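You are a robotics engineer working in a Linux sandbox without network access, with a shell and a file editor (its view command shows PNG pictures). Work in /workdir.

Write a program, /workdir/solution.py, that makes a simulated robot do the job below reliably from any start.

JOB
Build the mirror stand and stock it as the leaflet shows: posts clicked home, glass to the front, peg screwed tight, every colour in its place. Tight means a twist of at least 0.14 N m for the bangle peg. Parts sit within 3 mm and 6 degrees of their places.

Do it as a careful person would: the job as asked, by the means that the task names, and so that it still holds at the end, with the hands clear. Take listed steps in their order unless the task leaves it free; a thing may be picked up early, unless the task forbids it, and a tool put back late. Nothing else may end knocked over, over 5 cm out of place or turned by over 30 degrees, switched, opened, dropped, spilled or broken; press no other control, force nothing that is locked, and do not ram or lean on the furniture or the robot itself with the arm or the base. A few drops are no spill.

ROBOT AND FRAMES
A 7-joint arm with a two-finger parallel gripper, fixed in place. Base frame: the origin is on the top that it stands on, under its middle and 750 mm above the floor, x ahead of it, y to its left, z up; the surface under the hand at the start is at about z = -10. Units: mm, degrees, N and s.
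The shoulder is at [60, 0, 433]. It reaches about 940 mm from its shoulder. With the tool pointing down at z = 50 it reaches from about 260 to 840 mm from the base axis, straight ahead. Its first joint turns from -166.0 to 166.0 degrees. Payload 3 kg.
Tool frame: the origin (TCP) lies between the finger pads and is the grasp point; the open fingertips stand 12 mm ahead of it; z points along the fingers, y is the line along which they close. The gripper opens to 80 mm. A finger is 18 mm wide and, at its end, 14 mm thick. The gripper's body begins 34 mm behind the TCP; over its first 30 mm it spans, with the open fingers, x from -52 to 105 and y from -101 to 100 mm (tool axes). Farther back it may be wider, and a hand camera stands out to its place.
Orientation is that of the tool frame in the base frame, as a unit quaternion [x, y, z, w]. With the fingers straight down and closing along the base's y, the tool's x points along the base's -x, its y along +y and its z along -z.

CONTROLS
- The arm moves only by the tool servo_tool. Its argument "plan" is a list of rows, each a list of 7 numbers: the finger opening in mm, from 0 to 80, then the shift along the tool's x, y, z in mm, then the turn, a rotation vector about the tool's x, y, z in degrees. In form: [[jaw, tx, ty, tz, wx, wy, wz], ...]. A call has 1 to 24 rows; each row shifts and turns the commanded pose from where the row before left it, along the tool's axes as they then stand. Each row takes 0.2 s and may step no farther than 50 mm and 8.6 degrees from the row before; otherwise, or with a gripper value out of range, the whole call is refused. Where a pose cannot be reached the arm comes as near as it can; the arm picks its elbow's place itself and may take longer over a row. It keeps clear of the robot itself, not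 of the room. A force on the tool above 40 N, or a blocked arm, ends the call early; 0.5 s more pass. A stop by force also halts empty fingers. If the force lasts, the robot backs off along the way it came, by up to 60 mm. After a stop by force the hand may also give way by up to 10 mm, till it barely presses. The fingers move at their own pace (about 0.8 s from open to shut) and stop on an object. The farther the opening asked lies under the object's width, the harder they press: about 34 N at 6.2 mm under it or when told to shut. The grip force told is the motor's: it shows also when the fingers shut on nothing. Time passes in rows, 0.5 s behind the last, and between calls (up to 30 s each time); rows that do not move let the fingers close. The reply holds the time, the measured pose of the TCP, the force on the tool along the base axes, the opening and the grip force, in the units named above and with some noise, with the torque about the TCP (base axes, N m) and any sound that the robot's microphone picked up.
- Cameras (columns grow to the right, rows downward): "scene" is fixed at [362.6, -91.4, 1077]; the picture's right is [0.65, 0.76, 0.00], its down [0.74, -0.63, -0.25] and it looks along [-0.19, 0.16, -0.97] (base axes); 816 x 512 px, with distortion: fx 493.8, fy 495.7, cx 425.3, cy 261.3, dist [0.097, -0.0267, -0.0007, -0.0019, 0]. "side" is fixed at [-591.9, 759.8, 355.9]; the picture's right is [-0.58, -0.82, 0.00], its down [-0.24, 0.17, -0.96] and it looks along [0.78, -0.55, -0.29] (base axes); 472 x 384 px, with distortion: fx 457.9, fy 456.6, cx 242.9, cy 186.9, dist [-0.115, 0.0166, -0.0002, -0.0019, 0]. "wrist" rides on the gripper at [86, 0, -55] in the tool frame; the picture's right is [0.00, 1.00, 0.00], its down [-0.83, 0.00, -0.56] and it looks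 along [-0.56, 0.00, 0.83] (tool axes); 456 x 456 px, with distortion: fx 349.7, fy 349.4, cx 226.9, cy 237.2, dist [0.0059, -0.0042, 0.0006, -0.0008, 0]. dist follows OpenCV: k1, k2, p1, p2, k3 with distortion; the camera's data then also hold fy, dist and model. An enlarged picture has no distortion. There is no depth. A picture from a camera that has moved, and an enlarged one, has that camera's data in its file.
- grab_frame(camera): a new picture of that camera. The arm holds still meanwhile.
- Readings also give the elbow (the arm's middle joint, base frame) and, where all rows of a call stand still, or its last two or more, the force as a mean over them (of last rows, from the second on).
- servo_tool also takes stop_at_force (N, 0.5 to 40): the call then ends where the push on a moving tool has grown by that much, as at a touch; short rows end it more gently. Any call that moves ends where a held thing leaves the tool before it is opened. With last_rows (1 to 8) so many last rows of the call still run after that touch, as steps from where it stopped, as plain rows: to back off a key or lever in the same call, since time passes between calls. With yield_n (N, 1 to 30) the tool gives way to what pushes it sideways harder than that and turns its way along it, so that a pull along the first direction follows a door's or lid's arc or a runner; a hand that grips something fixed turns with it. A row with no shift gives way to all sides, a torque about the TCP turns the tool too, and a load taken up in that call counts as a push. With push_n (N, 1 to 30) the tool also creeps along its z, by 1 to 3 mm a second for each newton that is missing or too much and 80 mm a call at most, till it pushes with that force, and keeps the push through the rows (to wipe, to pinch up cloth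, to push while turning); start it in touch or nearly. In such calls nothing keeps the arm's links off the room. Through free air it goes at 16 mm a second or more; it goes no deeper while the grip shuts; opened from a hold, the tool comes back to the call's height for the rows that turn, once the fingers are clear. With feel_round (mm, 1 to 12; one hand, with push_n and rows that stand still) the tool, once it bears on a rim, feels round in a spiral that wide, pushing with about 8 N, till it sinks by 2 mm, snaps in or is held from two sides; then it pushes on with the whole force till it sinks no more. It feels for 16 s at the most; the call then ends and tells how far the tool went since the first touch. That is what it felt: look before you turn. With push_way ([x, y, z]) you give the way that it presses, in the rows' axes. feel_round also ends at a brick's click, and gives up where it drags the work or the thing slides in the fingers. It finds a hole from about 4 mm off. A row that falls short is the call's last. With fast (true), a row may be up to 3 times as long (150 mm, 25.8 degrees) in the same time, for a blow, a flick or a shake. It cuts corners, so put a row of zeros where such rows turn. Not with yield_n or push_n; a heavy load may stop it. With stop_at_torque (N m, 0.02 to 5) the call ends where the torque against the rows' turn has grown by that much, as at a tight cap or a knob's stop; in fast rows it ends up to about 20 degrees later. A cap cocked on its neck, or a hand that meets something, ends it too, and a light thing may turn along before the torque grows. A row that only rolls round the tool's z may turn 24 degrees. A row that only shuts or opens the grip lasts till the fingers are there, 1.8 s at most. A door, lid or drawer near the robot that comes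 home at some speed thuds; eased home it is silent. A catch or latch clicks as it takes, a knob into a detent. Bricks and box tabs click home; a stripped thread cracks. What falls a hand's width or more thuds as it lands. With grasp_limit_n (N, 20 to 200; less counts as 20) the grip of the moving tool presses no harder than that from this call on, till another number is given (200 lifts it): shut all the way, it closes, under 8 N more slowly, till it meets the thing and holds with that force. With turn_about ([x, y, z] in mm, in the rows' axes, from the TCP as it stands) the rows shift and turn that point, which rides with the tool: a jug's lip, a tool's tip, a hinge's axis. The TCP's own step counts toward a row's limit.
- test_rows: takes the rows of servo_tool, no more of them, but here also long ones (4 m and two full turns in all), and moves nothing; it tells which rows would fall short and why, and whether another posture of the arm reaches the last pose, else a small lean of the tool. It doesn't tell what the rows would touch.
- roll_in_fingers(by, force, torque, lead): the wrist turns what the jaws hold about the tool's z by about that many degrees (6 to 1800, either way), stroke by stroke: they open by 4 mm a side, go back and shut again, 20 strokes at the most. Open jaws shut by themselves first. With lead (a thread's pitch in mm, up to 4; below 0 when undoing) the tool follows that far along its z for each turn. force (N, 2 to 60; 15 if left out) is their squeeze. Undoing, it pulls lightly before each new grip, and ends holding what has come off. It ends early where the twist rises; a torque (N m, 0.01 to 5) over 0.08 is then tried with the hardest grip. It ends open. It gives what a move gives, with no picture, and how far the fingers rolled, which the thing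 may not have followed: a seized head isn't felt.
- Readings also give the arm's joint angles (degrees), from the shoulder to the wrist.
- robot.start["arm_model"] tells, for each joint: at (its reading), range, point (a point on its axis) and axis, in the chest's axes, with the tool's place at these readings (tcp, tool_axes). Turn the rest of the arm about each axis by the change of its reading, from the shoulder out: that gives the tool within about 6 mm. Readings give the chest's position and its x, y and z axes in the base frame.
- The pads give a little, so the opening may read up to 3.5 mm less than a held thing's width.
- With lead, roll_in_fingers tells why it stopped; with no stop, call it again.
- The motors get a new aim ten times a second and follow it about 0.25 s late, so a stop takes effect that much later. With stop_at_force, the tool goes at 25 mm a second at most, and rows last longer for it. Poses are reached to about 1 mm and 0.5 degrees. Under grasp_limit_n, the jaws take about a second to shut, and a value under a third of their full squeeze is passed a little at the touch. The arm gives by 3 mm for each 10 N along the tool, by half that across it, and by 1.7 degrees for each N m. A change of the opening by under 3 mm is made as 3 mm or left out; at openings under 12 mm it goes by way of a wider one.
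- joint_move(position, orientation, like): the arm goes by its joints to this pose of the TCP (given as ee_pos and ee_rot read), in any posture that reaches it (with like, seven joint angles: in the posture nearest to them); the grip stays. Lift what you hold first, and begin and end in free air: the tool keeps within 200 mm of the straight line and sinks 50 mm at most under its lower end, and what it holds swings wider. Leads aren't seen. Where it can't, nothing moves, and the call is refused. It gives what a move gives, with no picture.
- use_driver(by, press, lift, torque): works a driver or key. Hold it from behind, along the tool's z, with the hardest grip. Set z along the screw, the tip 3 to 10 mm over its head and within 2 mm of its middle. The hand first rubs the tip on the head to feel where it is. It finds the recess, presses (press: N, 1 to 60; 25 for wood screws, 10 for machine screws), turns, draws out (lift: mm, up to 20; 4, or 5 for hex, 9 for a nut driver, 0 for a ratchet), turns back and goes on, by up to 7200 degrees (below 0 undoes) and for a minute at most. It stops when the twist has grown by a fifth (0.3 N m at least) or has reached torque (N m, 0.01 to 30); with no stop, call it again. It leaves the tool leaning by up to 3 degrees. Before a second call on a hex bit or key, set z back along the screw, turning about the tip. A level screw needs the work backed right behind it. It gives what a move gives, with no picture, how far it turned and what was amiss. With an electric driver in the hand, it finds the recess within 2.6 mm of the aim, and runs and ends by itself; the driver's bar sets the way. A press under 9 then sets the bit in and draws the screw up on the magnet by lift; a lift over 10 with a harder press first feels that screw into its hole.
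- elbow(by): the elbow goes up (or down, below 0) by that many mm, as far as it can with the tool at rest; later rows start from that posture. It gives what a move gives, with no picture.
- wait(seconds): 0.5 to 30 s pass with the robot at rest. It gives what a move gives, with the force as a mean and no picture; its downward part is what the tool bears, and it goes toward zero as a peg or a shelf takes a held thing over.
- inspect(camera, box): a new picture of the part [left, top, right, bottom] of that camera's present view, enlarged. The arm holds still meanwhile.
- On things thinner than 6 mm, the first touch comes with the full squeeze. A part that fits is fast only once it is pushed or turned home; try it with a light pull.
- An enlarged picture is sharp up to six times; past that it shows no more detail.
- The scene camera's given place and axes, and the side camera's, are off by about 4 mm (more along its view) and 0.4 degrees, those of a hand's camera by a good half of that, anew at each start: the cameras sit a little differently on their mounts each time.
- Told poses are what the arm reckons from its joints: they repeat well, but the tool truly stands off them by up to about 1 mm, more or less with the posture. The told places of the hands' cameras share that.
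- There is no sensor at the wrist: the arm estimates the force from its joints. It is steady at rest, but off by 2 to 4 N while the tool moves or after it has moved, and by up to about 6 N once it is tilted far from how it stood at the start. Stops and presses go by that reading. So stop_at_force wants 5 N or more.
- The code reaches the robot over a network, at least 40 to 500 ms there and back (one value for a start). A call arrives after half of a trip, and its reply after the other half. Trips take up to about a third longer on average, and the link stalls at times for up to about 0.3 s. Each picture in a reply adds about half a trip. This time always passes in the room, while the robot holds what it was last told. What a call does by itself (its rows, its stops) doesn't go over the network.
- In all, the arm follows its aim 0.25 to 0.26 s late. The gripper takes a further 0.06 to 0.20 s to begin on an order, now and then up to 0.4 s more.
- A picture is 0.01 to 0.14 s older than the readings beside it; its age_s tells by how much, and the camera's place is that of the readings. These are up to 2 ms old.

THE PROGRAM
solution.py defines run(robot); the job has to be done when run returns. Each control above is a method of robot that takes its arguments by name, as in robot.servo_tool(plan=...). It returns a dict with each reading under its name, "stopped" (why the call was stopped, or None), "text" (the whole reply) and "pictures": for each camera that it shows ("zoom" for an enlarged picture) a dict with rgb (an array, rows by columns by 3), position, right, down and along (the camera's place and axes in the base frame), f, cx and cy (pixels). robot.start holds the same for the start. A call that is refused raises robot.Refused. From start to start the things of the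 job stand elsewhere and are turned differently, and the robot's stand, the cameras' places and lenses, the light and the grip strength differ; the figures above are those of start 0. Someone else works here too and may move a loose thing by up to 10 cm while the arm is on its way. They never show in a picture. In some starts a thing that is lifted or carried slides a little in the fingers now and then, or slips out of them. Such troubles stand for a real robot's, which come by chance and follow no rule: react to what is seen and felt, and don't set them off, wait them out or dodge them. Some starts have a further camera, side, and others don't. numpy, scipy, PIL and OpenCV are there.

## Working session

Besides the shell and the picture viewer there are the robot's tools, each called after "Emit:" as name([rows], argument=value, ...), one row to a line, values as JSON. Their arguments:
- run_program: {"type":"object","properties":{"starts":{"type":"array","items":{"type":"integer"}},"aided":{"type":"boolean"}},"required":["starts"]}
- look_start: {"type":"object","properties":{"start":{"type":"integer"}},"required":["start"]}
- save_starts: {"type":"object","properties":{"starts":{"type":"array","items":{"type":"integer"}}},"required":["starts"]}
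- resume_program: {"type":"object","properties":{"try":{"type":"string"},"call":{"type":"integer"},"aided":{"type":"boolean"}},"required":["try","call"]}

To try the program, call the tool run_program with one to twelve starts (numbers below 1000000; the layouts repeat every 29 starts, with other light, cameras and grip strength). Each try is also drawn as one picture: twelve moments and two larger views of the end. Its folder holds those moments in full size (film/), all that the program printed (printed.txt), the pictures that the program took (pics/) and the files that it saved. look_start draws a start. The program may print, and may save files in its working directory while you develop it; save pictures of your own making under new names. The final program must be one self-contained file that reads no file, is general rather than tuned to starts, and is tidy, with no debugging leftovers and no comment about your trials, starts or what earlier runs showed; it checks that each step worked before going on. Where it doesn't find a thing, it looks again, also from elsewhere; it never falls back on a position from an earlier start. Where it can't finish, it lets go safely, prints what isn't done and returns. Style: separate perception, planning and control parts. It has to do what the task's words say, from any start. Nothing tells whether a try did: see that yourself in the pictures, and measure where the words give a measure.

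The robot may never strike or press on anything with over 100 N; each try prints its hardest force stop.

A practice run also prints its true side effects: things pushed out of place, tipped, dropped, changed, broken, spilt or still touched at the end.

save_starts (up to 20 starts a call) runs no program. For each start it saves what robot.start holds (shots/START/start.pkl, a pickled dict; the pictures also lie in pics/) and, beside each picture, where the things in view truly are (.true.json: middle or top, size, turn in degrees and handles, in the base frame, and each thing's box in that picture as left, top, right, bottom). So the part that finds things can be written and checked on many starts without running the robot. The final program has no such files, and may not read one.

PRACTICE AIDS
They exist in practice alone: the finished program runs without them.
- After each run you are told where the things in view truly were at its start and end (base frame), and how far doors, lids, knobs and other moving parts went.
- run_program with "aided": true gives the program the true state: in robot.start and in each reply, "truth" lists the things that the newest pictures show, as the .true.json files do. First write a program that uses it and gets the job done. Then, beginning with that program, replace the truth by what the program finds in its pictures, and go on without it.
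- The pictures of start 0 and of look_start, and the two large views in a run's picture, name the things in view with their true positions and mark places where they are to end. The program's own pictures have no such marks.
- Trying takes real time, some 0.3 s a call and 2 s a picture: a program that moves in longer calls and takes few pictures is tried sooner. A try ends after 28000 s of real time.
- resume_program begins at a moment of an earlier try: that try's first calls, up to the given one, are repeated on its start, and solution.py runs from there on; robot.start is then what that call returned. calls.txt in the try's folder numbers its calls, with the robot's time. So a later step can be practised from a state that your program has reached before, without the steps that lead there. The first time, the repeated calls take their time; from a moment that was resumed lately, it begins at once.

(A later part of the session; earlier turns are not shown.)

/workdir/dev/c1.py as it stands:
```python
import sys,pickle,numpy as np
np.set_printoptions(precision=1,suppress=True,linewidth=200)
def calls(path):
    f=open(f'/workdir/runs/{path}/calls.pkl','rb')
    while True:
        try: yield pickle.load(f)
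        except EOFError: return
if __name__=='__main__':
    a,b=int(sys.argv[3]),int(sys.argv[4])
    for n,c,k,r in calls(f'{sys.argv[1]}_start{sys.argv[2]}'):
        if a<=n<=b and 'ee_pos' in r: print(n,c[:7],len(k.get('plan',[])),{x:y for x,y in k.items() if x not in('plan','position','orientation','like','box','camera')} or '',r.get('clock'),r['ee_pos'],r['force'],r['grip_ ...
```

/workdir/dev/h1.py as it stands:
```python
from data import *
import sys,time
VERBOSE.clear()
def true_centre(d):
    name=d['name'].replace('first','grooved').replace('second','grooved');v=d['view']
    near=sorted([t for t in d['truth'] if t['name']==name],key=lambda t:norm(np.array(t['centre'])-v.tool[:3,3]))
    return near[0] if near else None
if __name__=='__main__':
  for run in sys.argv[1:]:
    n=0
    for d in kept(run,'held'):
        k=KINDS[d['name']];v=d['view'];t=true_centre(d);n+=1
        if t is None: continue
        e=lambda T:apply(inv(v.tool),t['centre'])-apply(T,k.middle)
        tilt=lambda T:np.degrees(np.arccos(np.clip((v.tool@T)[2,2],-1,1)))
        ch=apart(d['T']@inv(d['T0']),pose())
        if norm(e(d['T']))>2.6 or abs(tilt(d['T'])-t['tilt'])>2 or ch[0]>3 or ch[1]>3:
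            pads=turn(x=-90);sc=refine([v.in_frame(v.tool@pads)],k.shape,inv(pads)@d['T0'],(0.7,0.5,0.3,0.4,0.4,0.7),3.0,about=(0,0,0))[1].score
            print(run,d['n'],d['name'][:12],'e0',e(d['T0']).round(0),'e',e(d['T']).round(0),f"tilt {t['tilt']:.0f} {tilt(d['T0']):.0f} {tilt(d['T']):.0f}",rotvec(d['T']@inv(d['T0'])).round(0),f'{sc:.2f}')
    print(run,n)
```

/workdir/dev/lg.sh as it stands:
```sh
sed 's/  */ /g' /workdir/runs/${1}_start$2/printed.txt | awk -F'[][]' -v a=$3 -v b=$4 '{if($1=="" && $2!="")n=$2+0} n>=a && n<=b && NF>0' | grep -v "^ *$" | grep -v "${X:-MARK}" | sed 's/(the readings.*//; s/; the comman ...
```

```bash
cd /workdir/dev; bash lg.sh 054 154 128 420 | cut -c1-170 | grep -v "relocate\|tray shift" | head -120; sed -n 88,104p /workdir/runs/054_start154/calls.txt | cut -c1-200
```

```text
[128] spot second post 0.47 [527.67 231.81 27.81 -0.62 -0.78 -0. ]
[137] spot second post 0.6 [638.5 224.19 79.68 0.01 0.01 1. ]
[146] spot top rail 0.88 [635.34 507.31 15.19 0. 0. 1. ]
[146] == second post 0.08 0.06 lean 0.0 [ 0. 0. 125.] h 0.0 [ 21.53 39.25 -0.31 109.32 0. 31.87 -29.42] [ 21.11 39.99 -0. 108.53 0. 31.48 -30.37]
[150] check second post 0.45 0.71 [ 4.09 3.78 -0.01] [0.01 0.13 9.83]
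Setback: the second post has shifted
[156] sink False [ 1.64 -0.97 0.91] [-1. -0.4 0.9]
[157] pressed home -16.49
[158] == second post 0.08 0.06 lean 0.0 [ 0. 0. 125.] h 0.0 [ 21.76 40.25 -0.35 107.84 0. 32.44 -39.04] [ 21.11 39.99 -0. 108.53 0. 31.48 -30.37]
[162] check second post 0.43 0.76 [-0.21 0.9 0.09] [-0.17 -0. -4.72]
Setback: the second post has shifted
[168] sink False [-0.14 0.49 0.51] [-0.4 -0.4 1.5]
[169] pressed home -14.38
[170] == second post 0.08 0.06 lean 0.0 [ 0. 0. 125.] h 0.0 [ 22.05 40.3 -0.51 107.7 0. 32.61 -34.16] [ 21.11 39.99 -0. 108.53 0. 31.48 -30.37]
[174] check second post 0.44 0.71 [1.03 0.03 0.08] [-0.06 0.13 -4.74]
Setback: the second post has shifted
[180] sink False [-1.22 -0.01 0.44] [ 0.6 -1.4 1.5]
[181] pressed home -17.06
[182] == second post 0.08 0.06 lean 0.0 [ 0. 0. 125.] h 0.0 [ 21.93 40.5 -0.44 107.24 0. 33.05 -29.48] [ 21.11 39.99 -0. 108.53 0. 31.48 -30.37]
[186] check second post 0.43 0.76 [-0.31 0.37 0.19] [-0.23 0.23 -0.99]
[192] at grasp True [ 0.48 -0.53 -38.61] [-0.16 -0.04 0.03]
[196] at grasp True [ 0.25 -0.34 -38.51] [-0.26 -0.08 0.03]
[200] at grasp True [ 1.01 -0.2 -38.5 ] [-0.26 -0.08 0.03]
[204] at grasp True [ -1.1 -0.39 -38.34] [-0.16 -0.04 0.03]
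[208] at grasp True [ 1.4 -0.52 -38.39] [-0.47 -0.18 -0.08]
[212] at grasp True [ -1.86 -0.67 -38.46] [-0.15 0.22 0.03]
Setback: the fingers did not get hold of the second post
[234] spot second post 0.56 [544. 231.65 27.53 -0.62 -0.79 0. ]
[240] spot second post 0.5 [547.63 233.31 28.76 -0.62 -0.79 -0. ]
[249] spot second post 0.5 [535.75 232.43 28.03 -0.65 -0.76 -0. ]
[255] spot second post 0.52 [536.21 232.05 27.9 -0.67 -0.74 0. ]
[265] spot second post 0.58 [642.86 229.27 79.65 0. 0. 1. ]
[271] sink False [-2.26 -0.05 0.75] [-1. -1.2 0.9]
[272] pressed home -16.94
[273] == second post 0.54 0.52 lean 0.0 [ 0. 0. 125.] h 0.0 [ -11.3 47.73 33.95 105.68 -40.43 39.58 -185.46] [ -11.38 47.29 33.52 106.26 -40.23 38.93 -185.49]
[277] check second post 0.38 0.81 [-0.4 0. -0.03] [-0.03 0.01 -0.31]
Setback: the second post is not where it was
[288] spot second post 0.53 [542.99 230.37 27.46 -0.62 -0.78 0. ]
[294] spot second post 0.52 [538.56 224.94 27.52 -0.62 -0.79 0. ]
[303] spot second post 0.41 [433.78 139.18 28.23 -0.63 -0.78 -0. ]
[309] spot second post 0.38 [509.22 209.27 27.74 0.71 0.7 0. ]
[319] spot second post 0.59 [642.3 228.16 79.68 0.01 0.01 1. ]
[324] sink False [-0.44 0.39 1.12] [-0.7 -1.3 1.4]
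[325] pressed home -15.97
[326] == second post 1.6 1.56 lean 0.0 [ 0. 0. 125.] h 0.0 [ 21.64 40.18 -0.21 108.02 0. 32.24 59.94] [ 21.16 39.96 -0. 108.59 0. 31.45 -120.49]
[330] check second post 0.4 0.45 [ 1.01 -1.79 0.06] [0.04 0.15 2.03]
Setback: the second post is not where it was
[341] spot second post 0.49 [424.17 126.11 28.06 0.66 0.75 -0. ]
[347] spot second post 0.45 [435.14 138.32 28.16 0.62 0.78 -0. ]
[356] spot second post 0.4 [643.33 238.29 28.06 -0.54 -0.84 -0. ]
[362] spot second post 0.42 [543.93 227.04 28.24 0.65 0.76 0. ]
[372] spot second post 0.63 [642.31 229.17 79.66 0.01 0. 1. ]
[377] sink False [-1.09 -0.5 1.81] [-0.9 -0.6 2.4]
[378] pressed home -16.28
[379] == second post 1.59 1.56 lean 0.0 [ 0. 0. 125.] h 0.0 [ 21.41 40.2 0.07 108.01 0. 32.15 -119.61] [ 21.16 39.96 -0. 108.59 0. 31.45 -120.49]
[383] check second post 0.5 0.85 [-3.64 2.19 -0.01] [ 0.04 -0.15 -6.94]
Setback: the second post has shifted
[384] == second post 1.58 1.56 lean 0.0 [ 0. 0. 125.] h 0.0 [ 21.68 39.48 0.1 108.97 0. 31.75 -112.38] [ 21.16 39.96 -0. 108.59 0. 31.45 -120.49]
[388] check second post 0.56 0.83 [ 0.39 -1.82 -0.03] [-0.23 0.08 6.43]
Setback: the second post has shifted
[389] == second post 1.59 1.56 lean 0.0 [ 0. 0. 125.] h 0.0 [ 21.92 39.52 -0.24 108.83 0. 31.99 -118.84] [ 21.16 39.96 -0. 108.59 0. 31.45 -120.49]
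[393] check second post 0.52 0.84 [-1.94 3.95 -0.07] [ 0.29 -0.47 -7.7 ]
Setback: the second post has shifted
[394] == second post 1.58 1.56 lean 0.0 [ 0. 0. 125.] h 0.0 [ 22.13 39.22 -0.08 109.62 0. 30.98 -110.8 ] [ 21.16 39.96 -0. 108.59 0. 31.45 -120.49]
[398] check second post 0.58 0.84 [ 2.17 -3.88 -0.11] [-0.13 0.28 7.27]
Setback: the second post has shifted
[399] == second post 1.58 1.56 lean 0.0 [ 0. 0. 125.] h 0.0 [ 21.74 39.46 -0.09 109.07 0. 31.59 -118.47] [ 21.16 39.96 -0. 108.59 0. 31.45 -120.49]
[403] check second post 0.52 0.83 [-1.4 3.29 -0.09] [ 0.35 -0.28 -7.77]
Setback: the second post has shifted
[404] == second post 1.59 1.56 lean 0.0 [ 0. 0. 125.] h 0.0 [ 21.67 39.26 0.24 109.62 0. 30.84 -110.52] [ 21.16 39.96 -0. 108.59 0. 31.45 -120.49]
[408] check second post 0.52 0.83 [-1.91 -0.3 0.07] [-0.31 0.23 7.32]
Setback: the second post has shifted
Stopping: a step does not work out
Not done: second post, mirror, top rail, bangle peg, brush holder, lipstick rack, red lipstick, pink lipstick, orange lipstick, purple lipstick, teal nail polish, yellow 
open: ['second post', 'mirror', 'top rail'] 1259 s
88 146.2 s inspect
89 147.2 s test_rows
90 151.4 s servo_tool
91 151.5 s inspect
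92 151.8 s inspect
93 153.0 s test_rows
94 154.2 s servo_tool
95 155.6 s servo_tool
96 156.8 s servo_tool
97 157.0 s test_rows
98 159.0 s servo_tool
99 160.8 s servo_tool
100 160.8 s inspect
101 161.1 s test_rows
102 164.1 s servo_tool
103 164.2 s inspect
104 164.4 s test_rows
```

```bash
cd /workdir/runs/054_start154; ls; ls film; cat /workdir/dev/ov.py | head -40; python3 /workdir/dev/c1.py 054 154 88 100 2>&1 | cut -c1-220
```

```text
board.npy
calls.pkl
calls.txt
film
film.png
kept.pkl
pics
printed.txt
solution.py
00_0s.png
01_26s.png
02_53s.png
03_101s.png
04_133s.png
05_184s.png
06_264s.png
07_346s.png
08_446s.png
09_584s.png
10_760s.png
11_913s.png
import sys
from vis import *
S=float(__import__('os').environ.get('S',.9));ns=list(map(int,sys.argv[2:]));ims=[];lab=[]
for d in kept(sys.argv[1],'check','held','seat'):
    if d['n'] in ns:
        sh=d['shape'] if d['tag']=='seat' else KINDS[d['name']].shape
        v=d['view'];F=v.tool if d['tag']=='held' else np.eye(4)
        v.rgb=255*(v.rgb/255)**.8
        im=draw(v,[(sh,F@d['T'])],S);i0=draw(v,[(sh,F@d['T0'])],S)
        m=(i0[...,1].astype(int)-i0[...,0]>120)&(i0[...,2]<90);im[m]=(0,0,255)
        ims.append(im);lab.append(f"{d['tag']} {d['n']}")
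mont(ims,min(4,len(ims)),'/tmp/a.png',1,lab)
90 servo_t 18  151.4 [643.6, 224.3, 161.0] [-0.7, 0.3, 1.3] 21.8   
94 servo_t 3  154.2 [642.5, 224.2, 188.8] [-0.1, 0.5, 0.1] 5.5   
95 servo_t 3  155.6 [642.5, 224.1, 188.8] [-0.2, 0.4, 0.4] 14.4   
96 servo_t 3  156.8 [642.6, 224.1, 188.8] [-0.2, 0.5, 0.6] 14.4   
98 servo_t 7  159.0 [635.8, 182.7, 338.9] [-0.5, -1.6, -0.3] 14.4   
99 servo_t 3  160.8 [635.8, 182.9, 339.3] [-0.5, -1.4, -0.3] 79.7   
```

View /workdir/runs/054_start154/film.png

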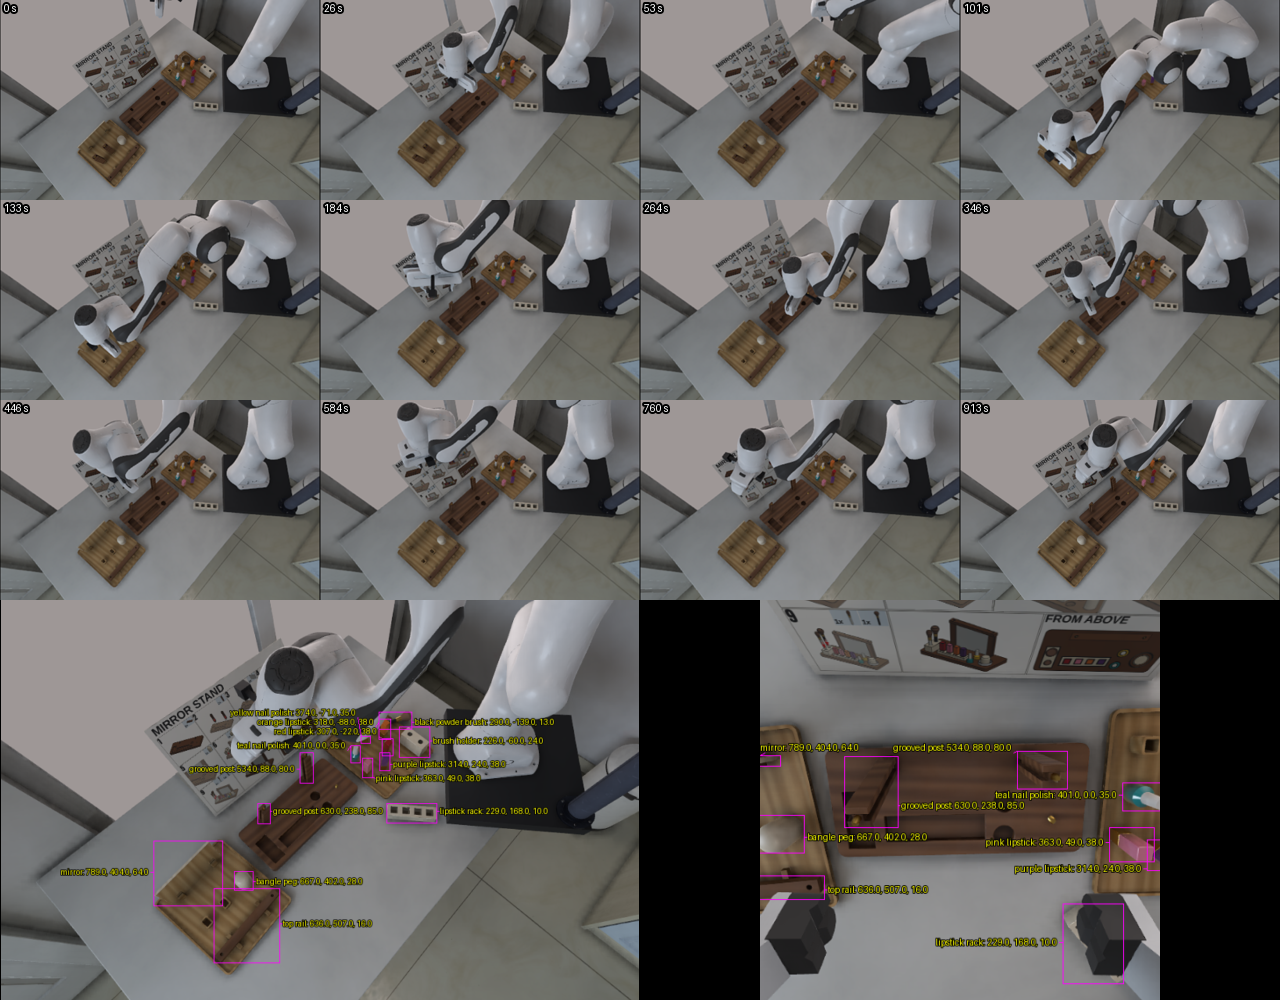

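```bash
cd /workdir/dev; grep -n "== red" /workdir/runs/054_start202/printed.txt | cut -c1-150; a=$(grep -m1 "== red" /workdir/runs/054_start202/printed.txt | sed 's/^\[\([0-9]*\)\].*/\1/'); bash lg.sh 054 202 $a $((a+90)) | cut -c1-170 | grep -v "relocate\|tray shift" | head -70
```

```text
162:[333] == red lipstick 0.26 0.17 lean 0.0 [ 0.  0. 53.] h 0.0 [ -2.65  32.92   0.05 149.94   0.    -2.84  27.36] [ 64.53  29.73  -0.   162.45   0. 
[333] check brush holder 0.91 0.48 [-0.26 -0.41 0.58] [ 0.4 -0.21 0.08]
[333] placed brush holder True 0.88 0.45
[333] == red lipstick 0.26 0.17 lean 0.0 [ 0. 0. 53.] h 0.0 [ -2.65 32.92 0.05 149.94 0. -2.84 27.36] [ 64.53 29.73 -0. 162.45 0. -12.18 19.84]
[338] check red lipstick 0.71 0.61 [ 0.09 -0.16 0.03] [-0.05 0.18 -0.74]
[344] at grasp False [-0.02 0.33 0.14] [ 0.08 -0.42 -0.05]
[345] grip 19.1 19 32.2 [0.16 1.77 0.89]
[347] held 0.57 [-6.28 0.01 0.48] [ -0.01 -60.31 0.03]
[348] carry True 0
[352] board 0.63 [1.11 0.7 0. ] 0.2
[353] held 0.72 [-0.43 0.02 1.96] [-0.04 0.14 0.03]
[353] carry True 0
[356] board 0.64 [-1.06 0. -0. ] -0.1
[357] held 0.66 [-0.12 0. -0.04] [ 0.01 -0.02 -0. ]
[360] above [ 0.3 -0.05 26.8 ] [-0.21 0. 0.27] [1.1 4. 1.8]
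[361] sink False [ 0.11 -0.13 16.5 ] [1.2 3.5 1.9]
[362] sink False [0.52 0.37 6.2 ] [1.4 3.8 1.9]
[365] board 0.64 [-0.02 -0.33 -0. ] 0.16
[366] check red lipstick 0.58 0.0 [-0.19 0.12 6.38] [ 0.11 -2.09 0.35]
Setback: the red lipstick is not in its place
[376] by joints [ 134.12 -47.83 -78.15 148.93 -56.56 56.23 -181.52] [ 133.6 -46.2 -77.7 149.1 -55. 55.1 -182.7]
[388] spot red lipstick 0.57 [235.86 307.42 30.48 -0.64 0.76 0. ]
[395] spot red lipstick 0.64 [235.88 307.49 30.86 -0.65 0.76 -0. ]
[395] == pink lipstick 0.22 0.18 lean 7.0 [ 0.37 0. 52.98] h 0.0 [ 14.16 31.84 -9.38 151.85 0. 1.62 -44.97] [ 54.1 27.69 3.15 160.92 0. -1.73 12.09]
[399] check pink lipstick 0.74 0.68 [-0.23 0.54 0.02] [-0.16 0.04 1.66]
[405] at grasp False [ 0.48 -0.55 -0.02] [-0.08 -0.29 0.57]
[406] grip 19.1 19 31.9 [0.04 0.83 0.92]
[408] held 0.83 [-0.27 -0.04 -0.11] [0.15 0.04 0.03]
[408] carry True 0
[411] board 0.68 [0.53 0.76 0. ] 0.04
[412] held 0.87 [-0. -0.05 -0.25] [0.06 0.1 0.02]
[415] above [ 0.31 -0.32 27.06] [-0.04 -0.05 -0.25] [-0.8 2.5 1.5]
[416] sink False [ 0.06 -0.7 17.44] [0. 1.8 1.5]
[417] sink False [-0.04 -0.43 3.42] [-0.5 1.5 2.2]
[418] pressed [ 0.26 -0.44 0.31] [-0.3 0.7 4. ] 
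[421] board 0.7 [-0.03 -0.36 -0. ] -0.21
[422] check pink lipstick 0.8 0.62 [0.44 0.05 1.42] [ 1.1 -1.13 0.28]
[422] placed pink lipstick True 1.57 1.6
[422] == orange lipstick 0.89 2.94 lean 7.0 [ 0.37 0. 70.98] h 17.0 [ -8.25 30.27 -2.47 143.16 -6.78 13.12 -16.66] [ 49.1 18.68 2.63 164.7 0. 3.59 6.92]
```

```bash
cd /workdir/dev; bash lg.sh 054 205 270 610 | cut -c1-170 | grep -v "relocate\|tray shift" | head -100
```

```text
[271] by joints [ 22.21 33.02 -1.3 160.2 135.37 59.41 -11.2 ] [ 21.2 32.9 -0.5 160. 135. 58.5 -11.3]
[274] check bangle peg 0.88 0.87 [-0.08 -0.15 -0.15] [ 0.05 -0.02 -0.14]
[280] at grasp False [-0.54 0.01 -0.14] [ 0.35 -0.35 -0.15]
[281] grip 39.1 39 32.8 [ 0.69 -2.88 1.67]
[283] held 0.92 [ 0.03 -0.01 0.03] [ 0.02 0.05 -0.01]
[283] carry True 0
[286] TRUE SLIDE bangle peg [ 90.07 -12.07 36.24]
[286] < servo_tool {} stopped in row 15: the held thing left the tool
[286] offset [-0.44 -0.15 -0.14] [-0.21 -0.18 -0.47]
Setback: the arm was stopped on its way
The bangle peg has slipped out of the hand.
[295] by joints [ -17.66 -15.97 7.11 153.66 0. 38.7 -150.76] [ -18.8 -15.9 8.3 153.6 0.3 38.6 -151. ]
[308] by joints [ 43.64 -26.19 0.19 157.53 -5.57 67.05 -13.2 ] [ 42.8 -26.4 1.2 157.7 -5.4 67. -13.4]
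[315] spot bangle peg 0.75 [364.15 204.71 20.55 0.83 -0.56 0. ]
[315] == bangle peg 1.57 1.89 lean 90.0 [-3. 0. 26.] h 0.0 [ 33.96 39.74 -0.01 150.47 0. -10.21 -22.27] [ 7.54 37.64 14.87 139.44 -66.55 39.8 -179.85]
[319] check bangle peg 0.87 0.86 [-0.36 -0.19 0.23] [-0.02 -0.03 -0.02]
[325] at grasp False [ 0.08 0.14 -0.03] [-0.22 0.08 -0.09]
[326] grip 52.0 52 33.0 [ 1.71 0.55 -0.08]
[328] held 0.73 [-0.24 -0.02 0.28] [ 0.08 0.02 -0.09]
[328] carry True 0
[332] held 0.79 [-0.21 -0.07 0.22] [ 0.05 0.02 -0.03]
[335] above [0.32 0.38 3.52] [ 0.14 0.36 -0.18] [ 2.2 1.3 -0.8]
[336] sink False [0.05 0.85 1.02] [0.8 1.3 2.4]
[337] sink False [0.05 0.85 0.92] [-0.1 0.2 7.1]
[338] pressed [-0.05 1.15 0.92] [0.4 1.6 0.5] 
[341] check bangle peg 0.89 0.24 [0.3 2.7 0.9] [ 0.02 0.18 -0.83]
[341] == bangle peg 2.12 0.67 lean 35.0 [-1.49 0.86 32.46] h 0.0 [ 63.45 43.97 -18.92 151.62 -140.25 54.74 23.27] [ 33.78 42.26 8.15 127.42 21.54 41.85 -164.22]
[347] check bangle peg 0.88 0.42 [-0.42 0.42 0.07] [0. 0.02 0.61]
[353] at grasp False [-1.05 -0. 0. ] [-0.16 -0.35 0.2 ]
[354] grip 39.3 39 32.9 [ 0.43 -1.82 2.47]
[356] held 0.85 [-0.27 -0.09 0.27] [ 0.04 0.09 -0.01]
[356] carry True 0
[359] held 0.78 [-0.21 -0.11 0.16] [-0.03 -0. 0.03]
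[362] above [ 0.28 -0.22 3.51] [-0.06 0.27 -0.01] [ 2.6 0.7 -0.8]
[363] sink False [0.34 0.61 0.4 ] [1. 1.7 2.9]
[364] pressed [0.44 0.51 0.4 ] [ 1.8 0.4 -0.1] 
[367] check bangle peg 0.79 0.84 [0.58 0.73 0.11] [ 0.03 -0. -5.11]
[367] == bangle peg 0.08 1.69 lean 0.0 [ 0. 0. 33.] h 0.0 [ 49.28 38.29 0.03 145.99 0. -4.31 -85.96] [-29.9 34.21 -0. 163.77 0. -17.98 -89.2 ]
[371] check bangle peg 0.86 0.87 [-0.6 0.16 0.04] [-0. -0.01 -0.04]
[377] at grasp False [-0.28 0.03 -0.02] [-0.2 -0.32 0.2 ]
[378] grip 39.3 39 33.1 [ 1.41 -0.2 1.35]
[380] held 0.85 [ 0.16 -0.08 0.12] [0.23 0. 0. ]
[380] carry True 0
[382] < servo_tool {'heard': 'thud'} stopped in row 15: the held thing left the tool
[382] offset [ 0.04 0.58 -1.32] [-0.31 -0.43 -0.03]
Setback: the arm was stopped on its way
The bangle peg has slipped out of the hand.
[402] by joints [ 43.35 -30.42 1.56 167.22 6.91 43.78 79.68] [ 42.7 -30.3 2.3 167. 7.3 44.2 79.5]
[406] spot bangle peg 0.47 [325.07 174.82 23.23 0.07 1. 0.06]
[412] spot bangle peg 0.45 [324.88 175.53 23.33 0. 1. -0.02]
[422] spot bangle peg 0.51 [325.63 176.15 26.22 0.19 0.98 0.01]
[428] spot bangle peg 0.36 [323.43 163.57 20.72 -0.05 -0.05 1. ]
[438] spot bangle peg 0.46 [324.58 165.8 28.57 0.1 0.02 0.99]
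[444] spot bangle peg 0.44 [324.68 169.98 23.3 -0.13 -0.96 0.25]
[454] by joints [ -85.15 -43.41 -2.62 164.6 0. 66.57 -166.94] [ -82. -43.5 -6.1 164.5 -2.2 66.6 -164.9]
[455] spot bangle peg 0.4 [323.09 162.67 20.58 0.02 -0.02 1. ]
[461] spot bangle peg 0.38 [322.85 164.28 19.84 -0.01 -0.12 0.99]
[463] by joints [ 30.35 -0.44 44.67 136.15 28.23 39.37 93.78] [ 29.6 -0.3 45.4 136. 27.9 39.6 93.9]
[470] spot bangle peg 0.35 [520.53 619.88 20.71 -0. 0. 1. ]
[476] spot bangle peg 0.0 None
[486] spot bangle peg 0.32 [ 388.2 -631.21 14.7 1. 0. 0. ]
[489] by joints [-60.54 42.92 -4.05 93.07 0. 46.98 -43.58] [-60.1 43. -4.6 92.8 0.5 47.3 -43.8]
[493] spot bangle peg 0.32 [ 395.1 -683.54 14.85 0.02 1. -0. ]
[502] spot bangle peg 0.0 None
[510] by joints [ 28.78 -25.35 -3.75 158.64 18.91 56.24 53.61] [ 26.5 -25.2 -1.3 158.5 19.9 56.6 53. ]
[515] spot bangle peg 0.35 [328.31 181.44 19.79 0.12 -0.04 0.99]
[521] spot bangle peg 0.39 [322.84 164.05 21.45 0.03 -0.05 1. ]
[530] spot bangle peg 0.47 [325.69 176.81 25.43 0.2 0.98 -0.05]
[536] spot bangle peg 0.45 [324.51 175.86 24.36 -0.03 1. 0.05]
[546] spot bangle peg 0.37 [324.68 171.09 20.94 -0.27 -0.96 0.06]
[548] by joints [ 18.6 2.31 9.83 165.85 -7.07 7.98 -164.62] [ 22.9 2.3 5.9 165.9 -5.6 7.9 -165.6]
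[552] spot bangle peg 0.37 [323.29 165.64 22.58 0.05 -0.06 1. ]
[562] by joints [-118.77 -49.89 12.15 167.43 11.1 70.19 -176.06] [-113.6 -49.3 6.8 167.6 7.1 69.5 -172.6]
[563] spot bangle peg 0.43 [329.83 180.79 18.98 -0.97 -0.24 0.02]
[570] spot bangle peg 0.36 [322.82 173.17 19.12 0.4 0.92 0. ]
[579] by joints [ 63.72 -1.67 23.34 139.06 6.85 42.88 82.01] [ 58.7 -1.7 28.3 139. 7.1 43. 82. ]
[580] spot bangle peg 0.41 [ 35.19 783.31 20.73 0. 0. 1. ]
[586] spot bangle peg 0.0 None
[597] spot bangle peg 0.0 None
[606] spot bangle peg 0.2 [ 76.4 -641.73 14.78 0.05 -1. 0. ]
Stopping: the bangle peg is not to be found
Not done: bangle peg, brush holder, lipstick rack, red lipstick, pink lipstick, orange lipstick, purple lipstick, teal nail polish, yellow nail polish, bangle, black powd
open: ['bangle peg', 'brush holder', 'lipstick rack'] 1339 s
```

```bash
cd /workdir/dev; S=.75 python3 ov.py 54.202 347 353 357 366; python3 c1.py 054 202 345 366 | cut -c1-160
```

```text
345 servo_t 3  619.2 [451.4, -17.1, 58.4] [0.1, 1.8, 1.0] 19.1   
346 servo_t 2  620.2 [451.8, -16.6, 76.5] [0.0, 1.2, -0.6] 19.1   
348 servo_t 1  622.6 [451.1, -16.9, 83.0] [-0.2, 1.7, -1.6] 19.1   
350 servo_t 24  629.2 [222.1, 237.6, 120.6] [0.3, 1.3, -0.2] 19.1   
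351 servo_t 4  630.6 [195.9, 286.0, 107.3] [0.1, 0.2, -1.0] 19.1   
355 servo_t 19  637.4 [197.4, 284.8, 114.1] [0.6, 3.7, 2.2] 19.1   
358 servo_t 1 {'stop_at_force': 15.0} 640.0 [196.2, 284.8, 105.0] [1.3, 3.7, 1.6] 19.1   
359 servo_t 1  640.9 [196.7, 284.5, 103.3] [1.1, 3.6, 1.5] 19.1   
360 servo_t 1  641.7 [196.8, 284.6, 100.5] [1.1, 4.0, 1.8] 19.1   
361 servo_t 8 {'stop_at_force': 12.0} 644.0 [196.6, 284.3, 90.2] [1.2, 3.5, 1.9] 19.1   
362 servo_t 5 {'stop_at_force': 12.0} 645.6 [197.0, 284.8, 79.9] [1.4, 3.8, 1.9] 19.1   
363 servo_t 3 {'grasp_limit_n': 200} 647.1 [197.0, 284.9, 79.8] [1.4, 3.8, 2.0] 28.9   
364 servo_t 5  648.7 [159.2, 322.1, 109.8] [1.6, 2.3, -0.9] 28.9   
```

View /tmp/a.png

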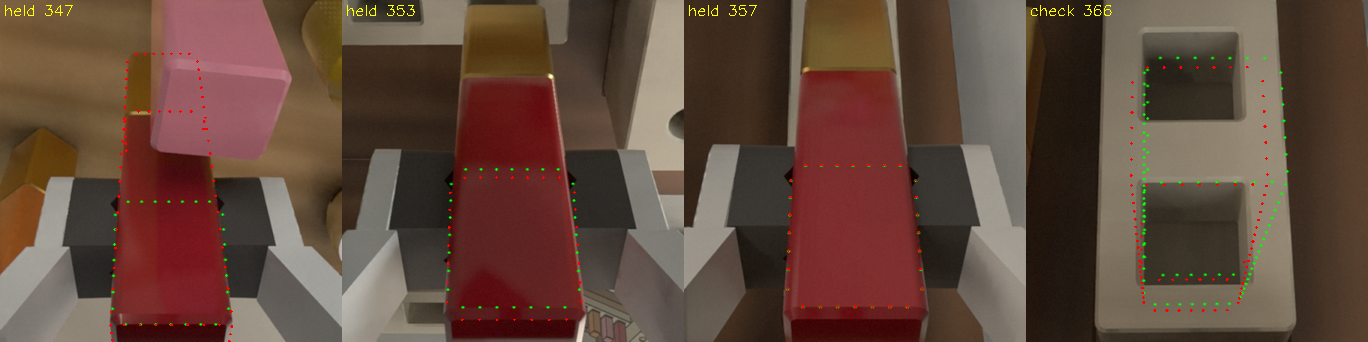

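```bash
cd /workdir/dev; grep -n "def fit_in_hand" -A48 parts/30_view.py; diff <(sed -n '/def fit_in_hand/,/^def /p' final_051.py) <(sed -n '/def fit_in_hand/,/^def /p' parts/30_view.py); cat h9.py | head -40; cat h4.py | head -30
```

```text
348:def fit_in_hand(view, kind, held):
349-    """A held part's pose in the tool's frame and how well it shows there.
350-
351-    Its weight may have drawn it down between the pads or swung it round; only if neither fits
352-    is it taken to have been pushed aside, or to have cocked.
353-    """
354-    pads = turn(x=-90)  # the frame in which the pads are level
355-    views, shape = [view.in_frame(view.tool @ pads)], kind.shape
356-    T = inv(pads) @ held
357-    sags = np.outer(np.arange(0, 28, 2.5), unit((view.tool @ pads)[2, :3] * (-1, -1, 0)))
358-    across = unit(np.cross(UP, T[:3, 2]))
359-    axes = [across] if kind.round else [across, np.cross(UP, across)]  # about which the part can cock
360-
361-    def swung(most, step, shifts, cock=0):
362-        cocks = [turn(*a * axis) for a in np.arange(-cock, cock + 1, step) for axis in axes] if cock else [pose()]
363-        poses = [C @ pose(yaw=a) @ T for C in cocks for a in np.arange(-most, most + 1, step)]
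364-        return sweep(views, shape, poses, shifts, step)[:3]
365-
366-    def guesses():
367-        firm, loose = (0.7, 0.6, 0.3, 0.4, 0.4, 0.7), (2, 2, 0.3, 0.4, 0.4, 2)
368-        yield 0.0, firm, [T]
369-        yield 0.03, firm, shifted([T] * (len(sags) - 1), sags[1:])
370-        yield 0.05, (0.7, 0.6, 0.3, 0.4, 0.4, 2), swung(24, 2, sags)
371-        if score < 0.75:
372-            yield 0.05 if kind.round else 0.08, (0.7, 0.6, 0.3, 1.4, 1.4, 1.4), [T] + swung(3, 1, sags, 9)
373-        if score < 0.6:
374-            yield 0.1, loose, swung(24, 1.5, disc_grid(15, 1.5)) + swung(60, 3, disc_grid(39, 3))
375-        if score < 0.6 and kind.round:
376-            yield 0.1, (2, 2, 0.3, 2, 2, 2), swung(8, 2, disc_grid(6, 2), 20)
377-
378-    best, score, evidence = T, 0.0, 0.0
379-    for doubt, spread, poses in guesses():
380-        for guess in poses:
381-            found, fit = refine(views, shape, guess, spread, 3.0, about=(0, 0, 0))
382-            if fit.score - doubt > score and fit.evidence > evidence:
383-                best, score, evidence = found, fit.score - doubt, evidence or 0.7 * fit.evidence
384-    return pads @ best, score
385-
386-
387-def fit_closely(view, part, blinds, seat=None):
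388-    """A part's pose in a close view, or None if it does not show.
389-
390-    A part that stands free may be off sideways, and one in a seat may sit too high.
391-    """
392-    shape = part.kind.shape
393-    if seat is None:
394-        yaws = np.arange(-5, 6) * 70 / max(level_reach(shape, part.T), 28)
395-        guesses = sweep([view], shape, spun(part.T, yaws, shape.heart), disc_grid(6, 1.2), 1.2, blinds)[:4]
396-        spread = (1.5, 1.5, 0.3, 0.2, 0.2, 2)
10,11c10,12
<     sags = np.outer(np.arange(0, 26, 2.5), unit((view.tool @ pads)[2, :3] * (-1, -1, 0)))
<     across = unit(np.cross(UP, T[:3, 2]))  # the axis about which a round part can cock
---
>     sags = np.outer(np.arange(0, 28, 2.5), unit((view.tool @ pads)[2, :3] * (-1, -1, 0)))
>     across = unit(np.cross(UP, T[:3, 2]))
>     axes = [across] if kind.round else [across, np.cross(UP, across)]  # about which the part can cock
14,15c15,17
<         turns = itertools.product(np.arange(-cock, cock + 1, step), np.arange(-most, most + 1, step))
<         return sweep(views, shape, [turn(*a * across) @ pose(yaw=b) @ T for a, b in turns], shifts, step)[:3]
---
>         cocks = [turn(*a * axis) for a in np.arange(-cock, cock + 1, step) for axis in axes] if cock else [pose()]
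>         poses = [C @ pose(yaw=a) @ T for C in cocks for a in np.arange(-most, most + 1, step)]
>         return sweep(views, shape, poses, shifts, step)[:3]
22,23c24,25
<         if score < 0.72 and kind.round:
<             yield 0.05, (0.7, 0.6, 0.3, *(0.4 + abs(across[:2])), 1), swung(3, 1, sags[:2], 8)
---
>         if score < 0.75:
>             yield 0.05 if kind.round else 0.08, (0.7, 0.6, 0.3, 1.4, 1.4, 1.4), [T] + swung(3, 1, sags, 9)
27c29
<             yield 0.1, (2, 2, 0.3, *(0.4 + 1.6 * abs(across[:2])), 2), swung(8, 2, disc_grid(6, 2), 20)
---
>             yield 0.1, (2, 2, 0.3, 2, 2, 2), swung(8, 2, disc_grid(6, 2), 20)
from h1 import *
R=[d for d in pickle.load(open('/tmp/held2.pkl','rb')) if d['first']][int(sys.argv[1])::2]
t0=time.time();low=[]
for d in R:
    d=unplain(d);v=d['view'];k=KINDS[d['name']];t=true_centre(d)
    if t is None or t['tilt']>170: continue
    T,sc=fit_in_hand(v,k,d['T0'])
    e=lambda T:apply(inv(v.tool),t['centre'])-apply(T,k.middle)
    tilt=lambda T:np.degrees(np.arccos(np.clip((v.tool@T)[2,2],-1,1)))
    if (max(apart(T,d['T']))>1 and 'brush' not in d['name']) or sc<.5 or norm(e(T))>3 or abs(tilt(T)-t['tilt'])>1.8:
        print(d['run'],d['n'],d['name'][:9],'old',e(d['T']).round().astype(int),'new',e(T).round().astype(int),f"tilt {t['tilt']:.0f} {tilt(d['T']):.1f} {tilt(T):.1f}",rotvec(T@inv(d['T0'])).round().astype(int),f'{sc:.2f}')
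print(len(R),(time.time()-t0)/len(R))
from vis import *
import glob,pickle
out=[]
for p in sorted(glob.glob('/workdir/runs/04[5-9]_*/kept.pkl')+glob.glob('/workdir/runs/05*_*/kept.pkl')):
    f=open(p,'rb');run=p.split('/')[3];prev=None
    while True:
        try: d=pickle.load(f)
        except EOFError: break
        if d['tag']=='mark': prev=None
        if d['tag']=='held':
            d['run']=run.replace('_start','.');d['first']=prev is None;prev=1;out.append(d)
pickle.dump(out,open('/tmp/held2.pkl','wb'));print(len(out))
```

View /workdir/runs/054_start205/film.png

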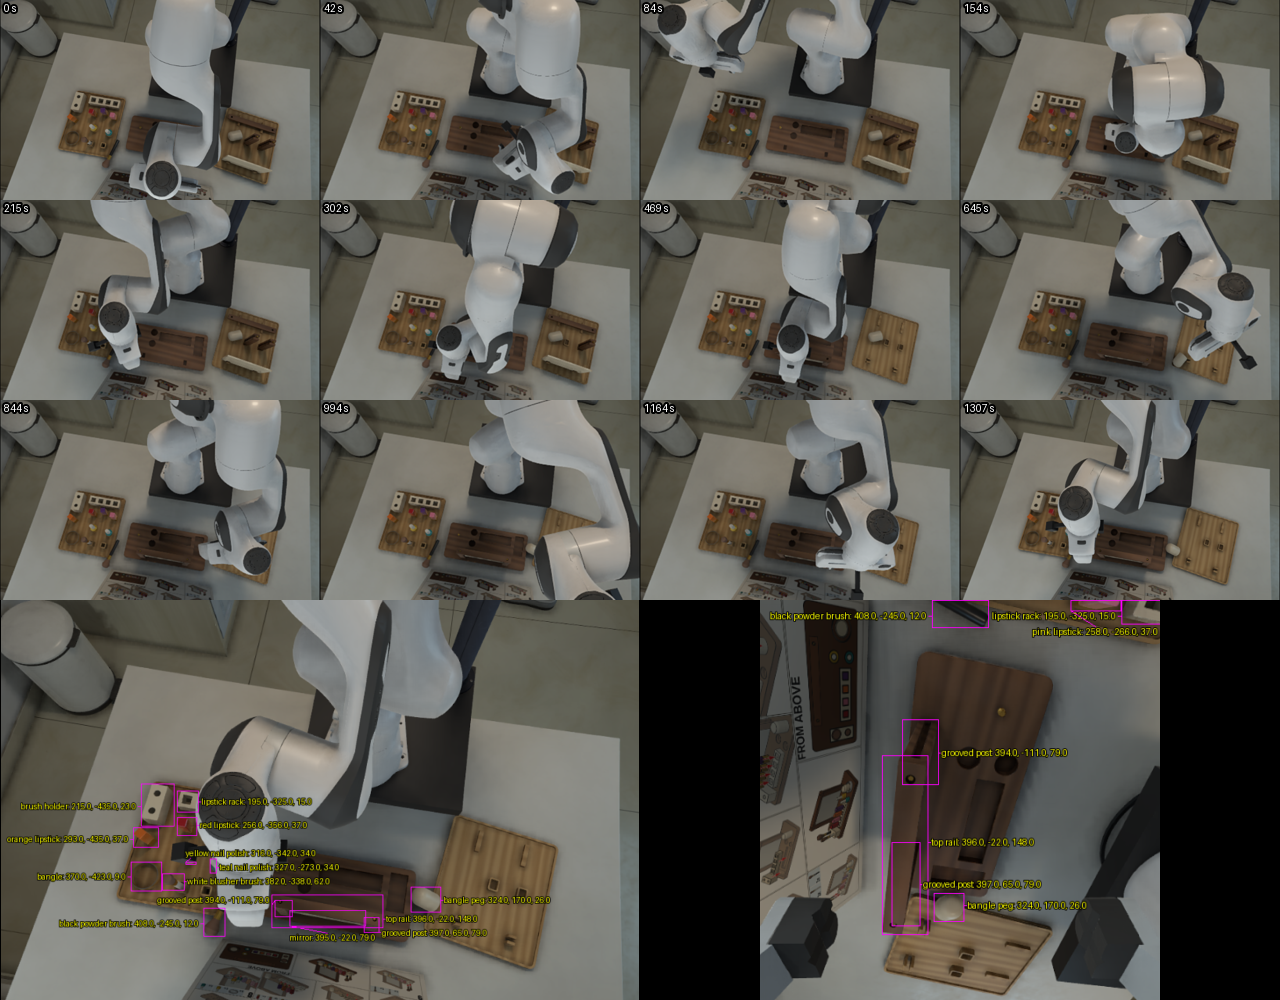

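```bash
cd /workdir/dev; cat parts/34_finder.py
```

```text
CERTAIN, SURE, LIKELY = 0.66, 0.57, 0.45  # scores of a sighting
LEVEL, TILTED = (3, 3, 0.3, 0.1, 0.1, 6), (3, 3, 3, 3, 3, 6)  # how far a first guess may be off


class Finder:
    """Looks for one shape in some views, by its colours and its edges."""

    STEP = 4.0

    def __init__(self, views, shape, own=None, blinds=Boxes(), seat=None):
        self.views, self.shape, self.own, self.blinds, self.seat = views, shape, own, blinds, seat

    @classmethod
    def of(cls, part, views, world):
        return cls(views, part.kind.shape, part.colour, world.solids(part).grown(-0.5), world.seat(part).T)

    def views_of(self, T, most=4):
        """The views that show a pose best."""
        points = apply(T, self.shape.edges.points[::5] * 0.9 + 0.1 * self.shape.heart)
        shares = np.array([view.sees(points + 2 * UP, self.blinds).mean() for view in self.views])
        worth = shares * [min(view.f / norm(points.mean(0) - view.eye), 1.5) for view in self.views]
        return [self.views[k] for k in np.argsort(-worth)[:most] if shares[k] > 0.3 and worth[k] > 0.5 * worth.max()]

    def settle(self, views, T, spread):
        """The score and the pose of the nearest fit."""
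        T, fit = refine(views, self.shape, T, spread, 1.5 * self.STEP, self.blinds, 0.8)
        colour = colour_scores(views, self.shape, self.own, T, blinds=self.blinds)[0]
        seated = self.seat is not None and apart(T, self.seat)[0] < 6 and T[2, 2] > 0.9
        free = seated or box_clearance(self.shape.boxes, T, self.blinds)[0] > -4
        return free * (fit.strict_score + 0.2 * (colour - 0.8)) * ramp(colour, 0.05, 0.35), T

    def near(self, T, shifts, yaws, spread, tries=2):
        """The best sighting among the shifts and turns of a pose."""
        views, guesses = self.views_of(T), []
        for S in spun(T, yaws, self.shape.heart) if views else ():
            scores = (edge_scores(views, self.shape, S, shifts, self.STEP, most=60)
                      * colour_scores(views, self.shape, self.own, S, shifts, spots=self.shape.spots[:30]) ** 0.5)
            guesses.append((scores.max(), shifted(S, shifts[scores.argmax()])))
        guesses = sorted(guesses, key=lambda guess: -guess[0])[:tries]
        sightings = [self.settle(self.views_of(S) or views, S, spread) for score, S in guesses if score > 0.15]
        return max(sightings, key=first, default=(0.0, None))

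    def patches(self, T, radius, floor, possible):
        """Patches round a pose where the colour of the shape's heart shows, plainest first: a pose and shifts each."""
        shape, n = self.shape, int(radius / self.STEP)
        cells = np.stack([*np.mgrid[-n:n + 1, -n:n + 1], np.zeros((2 * n + 1,) * 2)], 2)
        shifts = self.STEP * cells.reshape(-1, 3)
        shifts[:, 2] = floor(apply(T, shape.heart) + shifts)
        if len(shape.spots):
            colour = shape.colours_at(shape.heart[None], self.own)[0]
            spots = shape.spots[np.argsort(abs(norm(shape.spots - shape.heart) - 11))[:8]]
            points = apply(T, spots) + shifts[:, None]
            pixels = ((view, view.project(points)) for view in self.views)
            shown = np.sort([(sample(view.likeness(colour), uv) * view.inside(uv)).mean(1) for view, uv in pixels], 0)
        else:
            shown = np.sort([edge_scores([view], shape, T, shifts, self.STEP, most=30) for view in self.views], 0)
        shown = shown[-3:].mean(0)
        hopeful = np.flatnonzero(shown > 0.1)
        shown[hopeful] *= possible(apply(T, shape.heart) + shifts[hopeful])
        for _ in range(5):
            peak = shown.argmax()
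            if shown[peak] < 0.15:
                return
            away = norm((shifts - shifts[peak])[:, :2])
            reach = np.clip(norm(shape.edges.points - shape.heart).max(), 30, 110)
            labels = ndimage.label(((shown > 0.45 * shown[peak]) & (away < reach)).reshape(cells.shape[:2]))[0]
            patch = ndimage.binary_dilation(labels == labels.flat[peak], iterations=2).ravel()
            yield shifted(T, shifts[peak]), shifts[patch] - shifts[peak]
            shown[patch] = 0


def yaw_steps(shape, T, span):
    """Turns about the upright that are fine enough to search for a shape."""
    count = np.radians(span) * max(level_reach(shape, T), 35) / (1.5 * Finder.STEP)
    return np.linspace(0, span, 1 + int(count), endpoint=False)


def come_to_rest(finder, world, attitude, score, T):
    """A sighting checked against what bears the part: it rests level, unless a rim is under it."""
    shape, fixtures = finder.shape, world.fixtures()
    middle = shape.edges.points.mean(0)
    level = pose(yaw=yaw_of(T @ inv(attitude))) @ attitude
    level = shifted(level, (apply(T, middle) - apply(level, middle)) * (1, 1, 0))
    level = raised(level, world.floor(apply(T, [middle]))[0])
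    options = [(score - 0.12, T), finder.settle(finder.views_of(T) or finder.views, level, LEVEL)]
    if box_clearance(shape.boxes, level, fixtures)[0] < -2.5:
        again = finder.near(raised(level, 5), disc_grid(level_reach(shape, T) / 2, 3), np.arange(-4, 5, 2), TILTED, 3)
        options += [(score - 0.03, T) for score, T in ((score, T), again) if score]
    options = [(score * ramp(box_clearance(shape.boxes, T, fixtures)[0], -16, -4), T) for score, T in options]
    return max(options, key=first)


def sightings(views, world, part, centre, radius):
    """Scores and poses at which a part may be: in its stands, then at rest within a radius of a point."""
    kind = part.kind
    finder = Finder.of(part, views, world)
    homes = [finder.seat] * part.taken + world.stands(part)
    at_home = [finder.near(home, disc_grid(4, 2), (0,), (1.5, 1.5, 0.3, 0.8, 0.8, 1.5)) for home in homes]
    for score, T in sorted(at_home, key=first, reverse=True):
        yield 1.15 * score, T
    for attitude in kind.attitudes:
        start = shifted(attitude, (centre - apply(attitude, kind.shape.heart)) * (1, 1, 0))
        span = (0 if kind.round else kind.turns.step) if attitude[2, 2] > 0.9 else 360
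        for T, shifts in finder.patches(start, radius, world.floor, lambda points: finder.blinds.distance(points) > 0):
            score, T = finder.near(T, shifts, yaw_steps(kind.shape, T, span), TILTED)
            if score > 0.25:
                score, T = come_to_rest(finder, world, attitude, score, T)
                yield score * part.credit(T) - 0.03 * (attitude is not kind.attitudes[0]), T


def locate(views, world, part, centre, radius):
    """The first certain sighting of a part, or else the best."""
    best = (0.0, None)
    for sighting in sightings(views, world, part, centre, radius):
        best = max(best, sighting, key=first)
        if best[0] > CERTAIN:
            break
    return best


def relocate(views, world, part, least=0.38):
    """A part's pose near where it was: None if it is gone, the old one if the views do not show the place."""
    finder = Finder.of(part, views, world)
    views = finder.views_of(part.T)
    if len(views) < 2:
        return part.T
    score, T = finder.settle(views, part.T, LEVEL)
    log('relocate', part.name, score, *apart(T, part.T))
    return T if score > least else None


def locate_leaflet(views, world):
    def behind_board(points):
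        return apply(inv(world.board), points)[:, 1] > BOARD_HALF[1]

    finder = Finder(views, LEAFLET)
    found = [finder.near(T, shifts, np.arange(-15, 16, 3.0), (4, 4, 0, 0, 0, 3))
             for T, shifts in finder.patches(world.board @ LEAFLET_PLACE, 220, lambda points: 0.0, behind_board)]
    return max(found, key=first, default=(0.0, None))


def locate_tray(views, shape, rough, radius=66):
    finder = Finder([view.without_shading() for view in views], shape)
    return finder.near(rough, disc_grid(radius, Finder.STEP), np.arange(-12, 12.1, 1.2), (4, 4, 0, 0, 0, 2), 3)


def relocate_tray(views, shape, T):
    """A tray's pose as the views show it; it has moved far only if it shows clearly better there."""
    views = [view for view in views if view.sees(apply(raised(T, 2), shape.edges.points), Boxes()).mean() > 0.6]
    near, far = (locate_tray(views, shape, T, radius) for radius in (4, 110))
    score, found = far if far[0] > near[0] + 0.1 else near
    log('tray shift', found is not None and len(views) > 1 and score > 0.42 and int(apart(found, T)[0] / 3) * 3, score)
    return found if len(views) > 1 and score > 0.42 and apart(found, T)[0] > 2 else T
```

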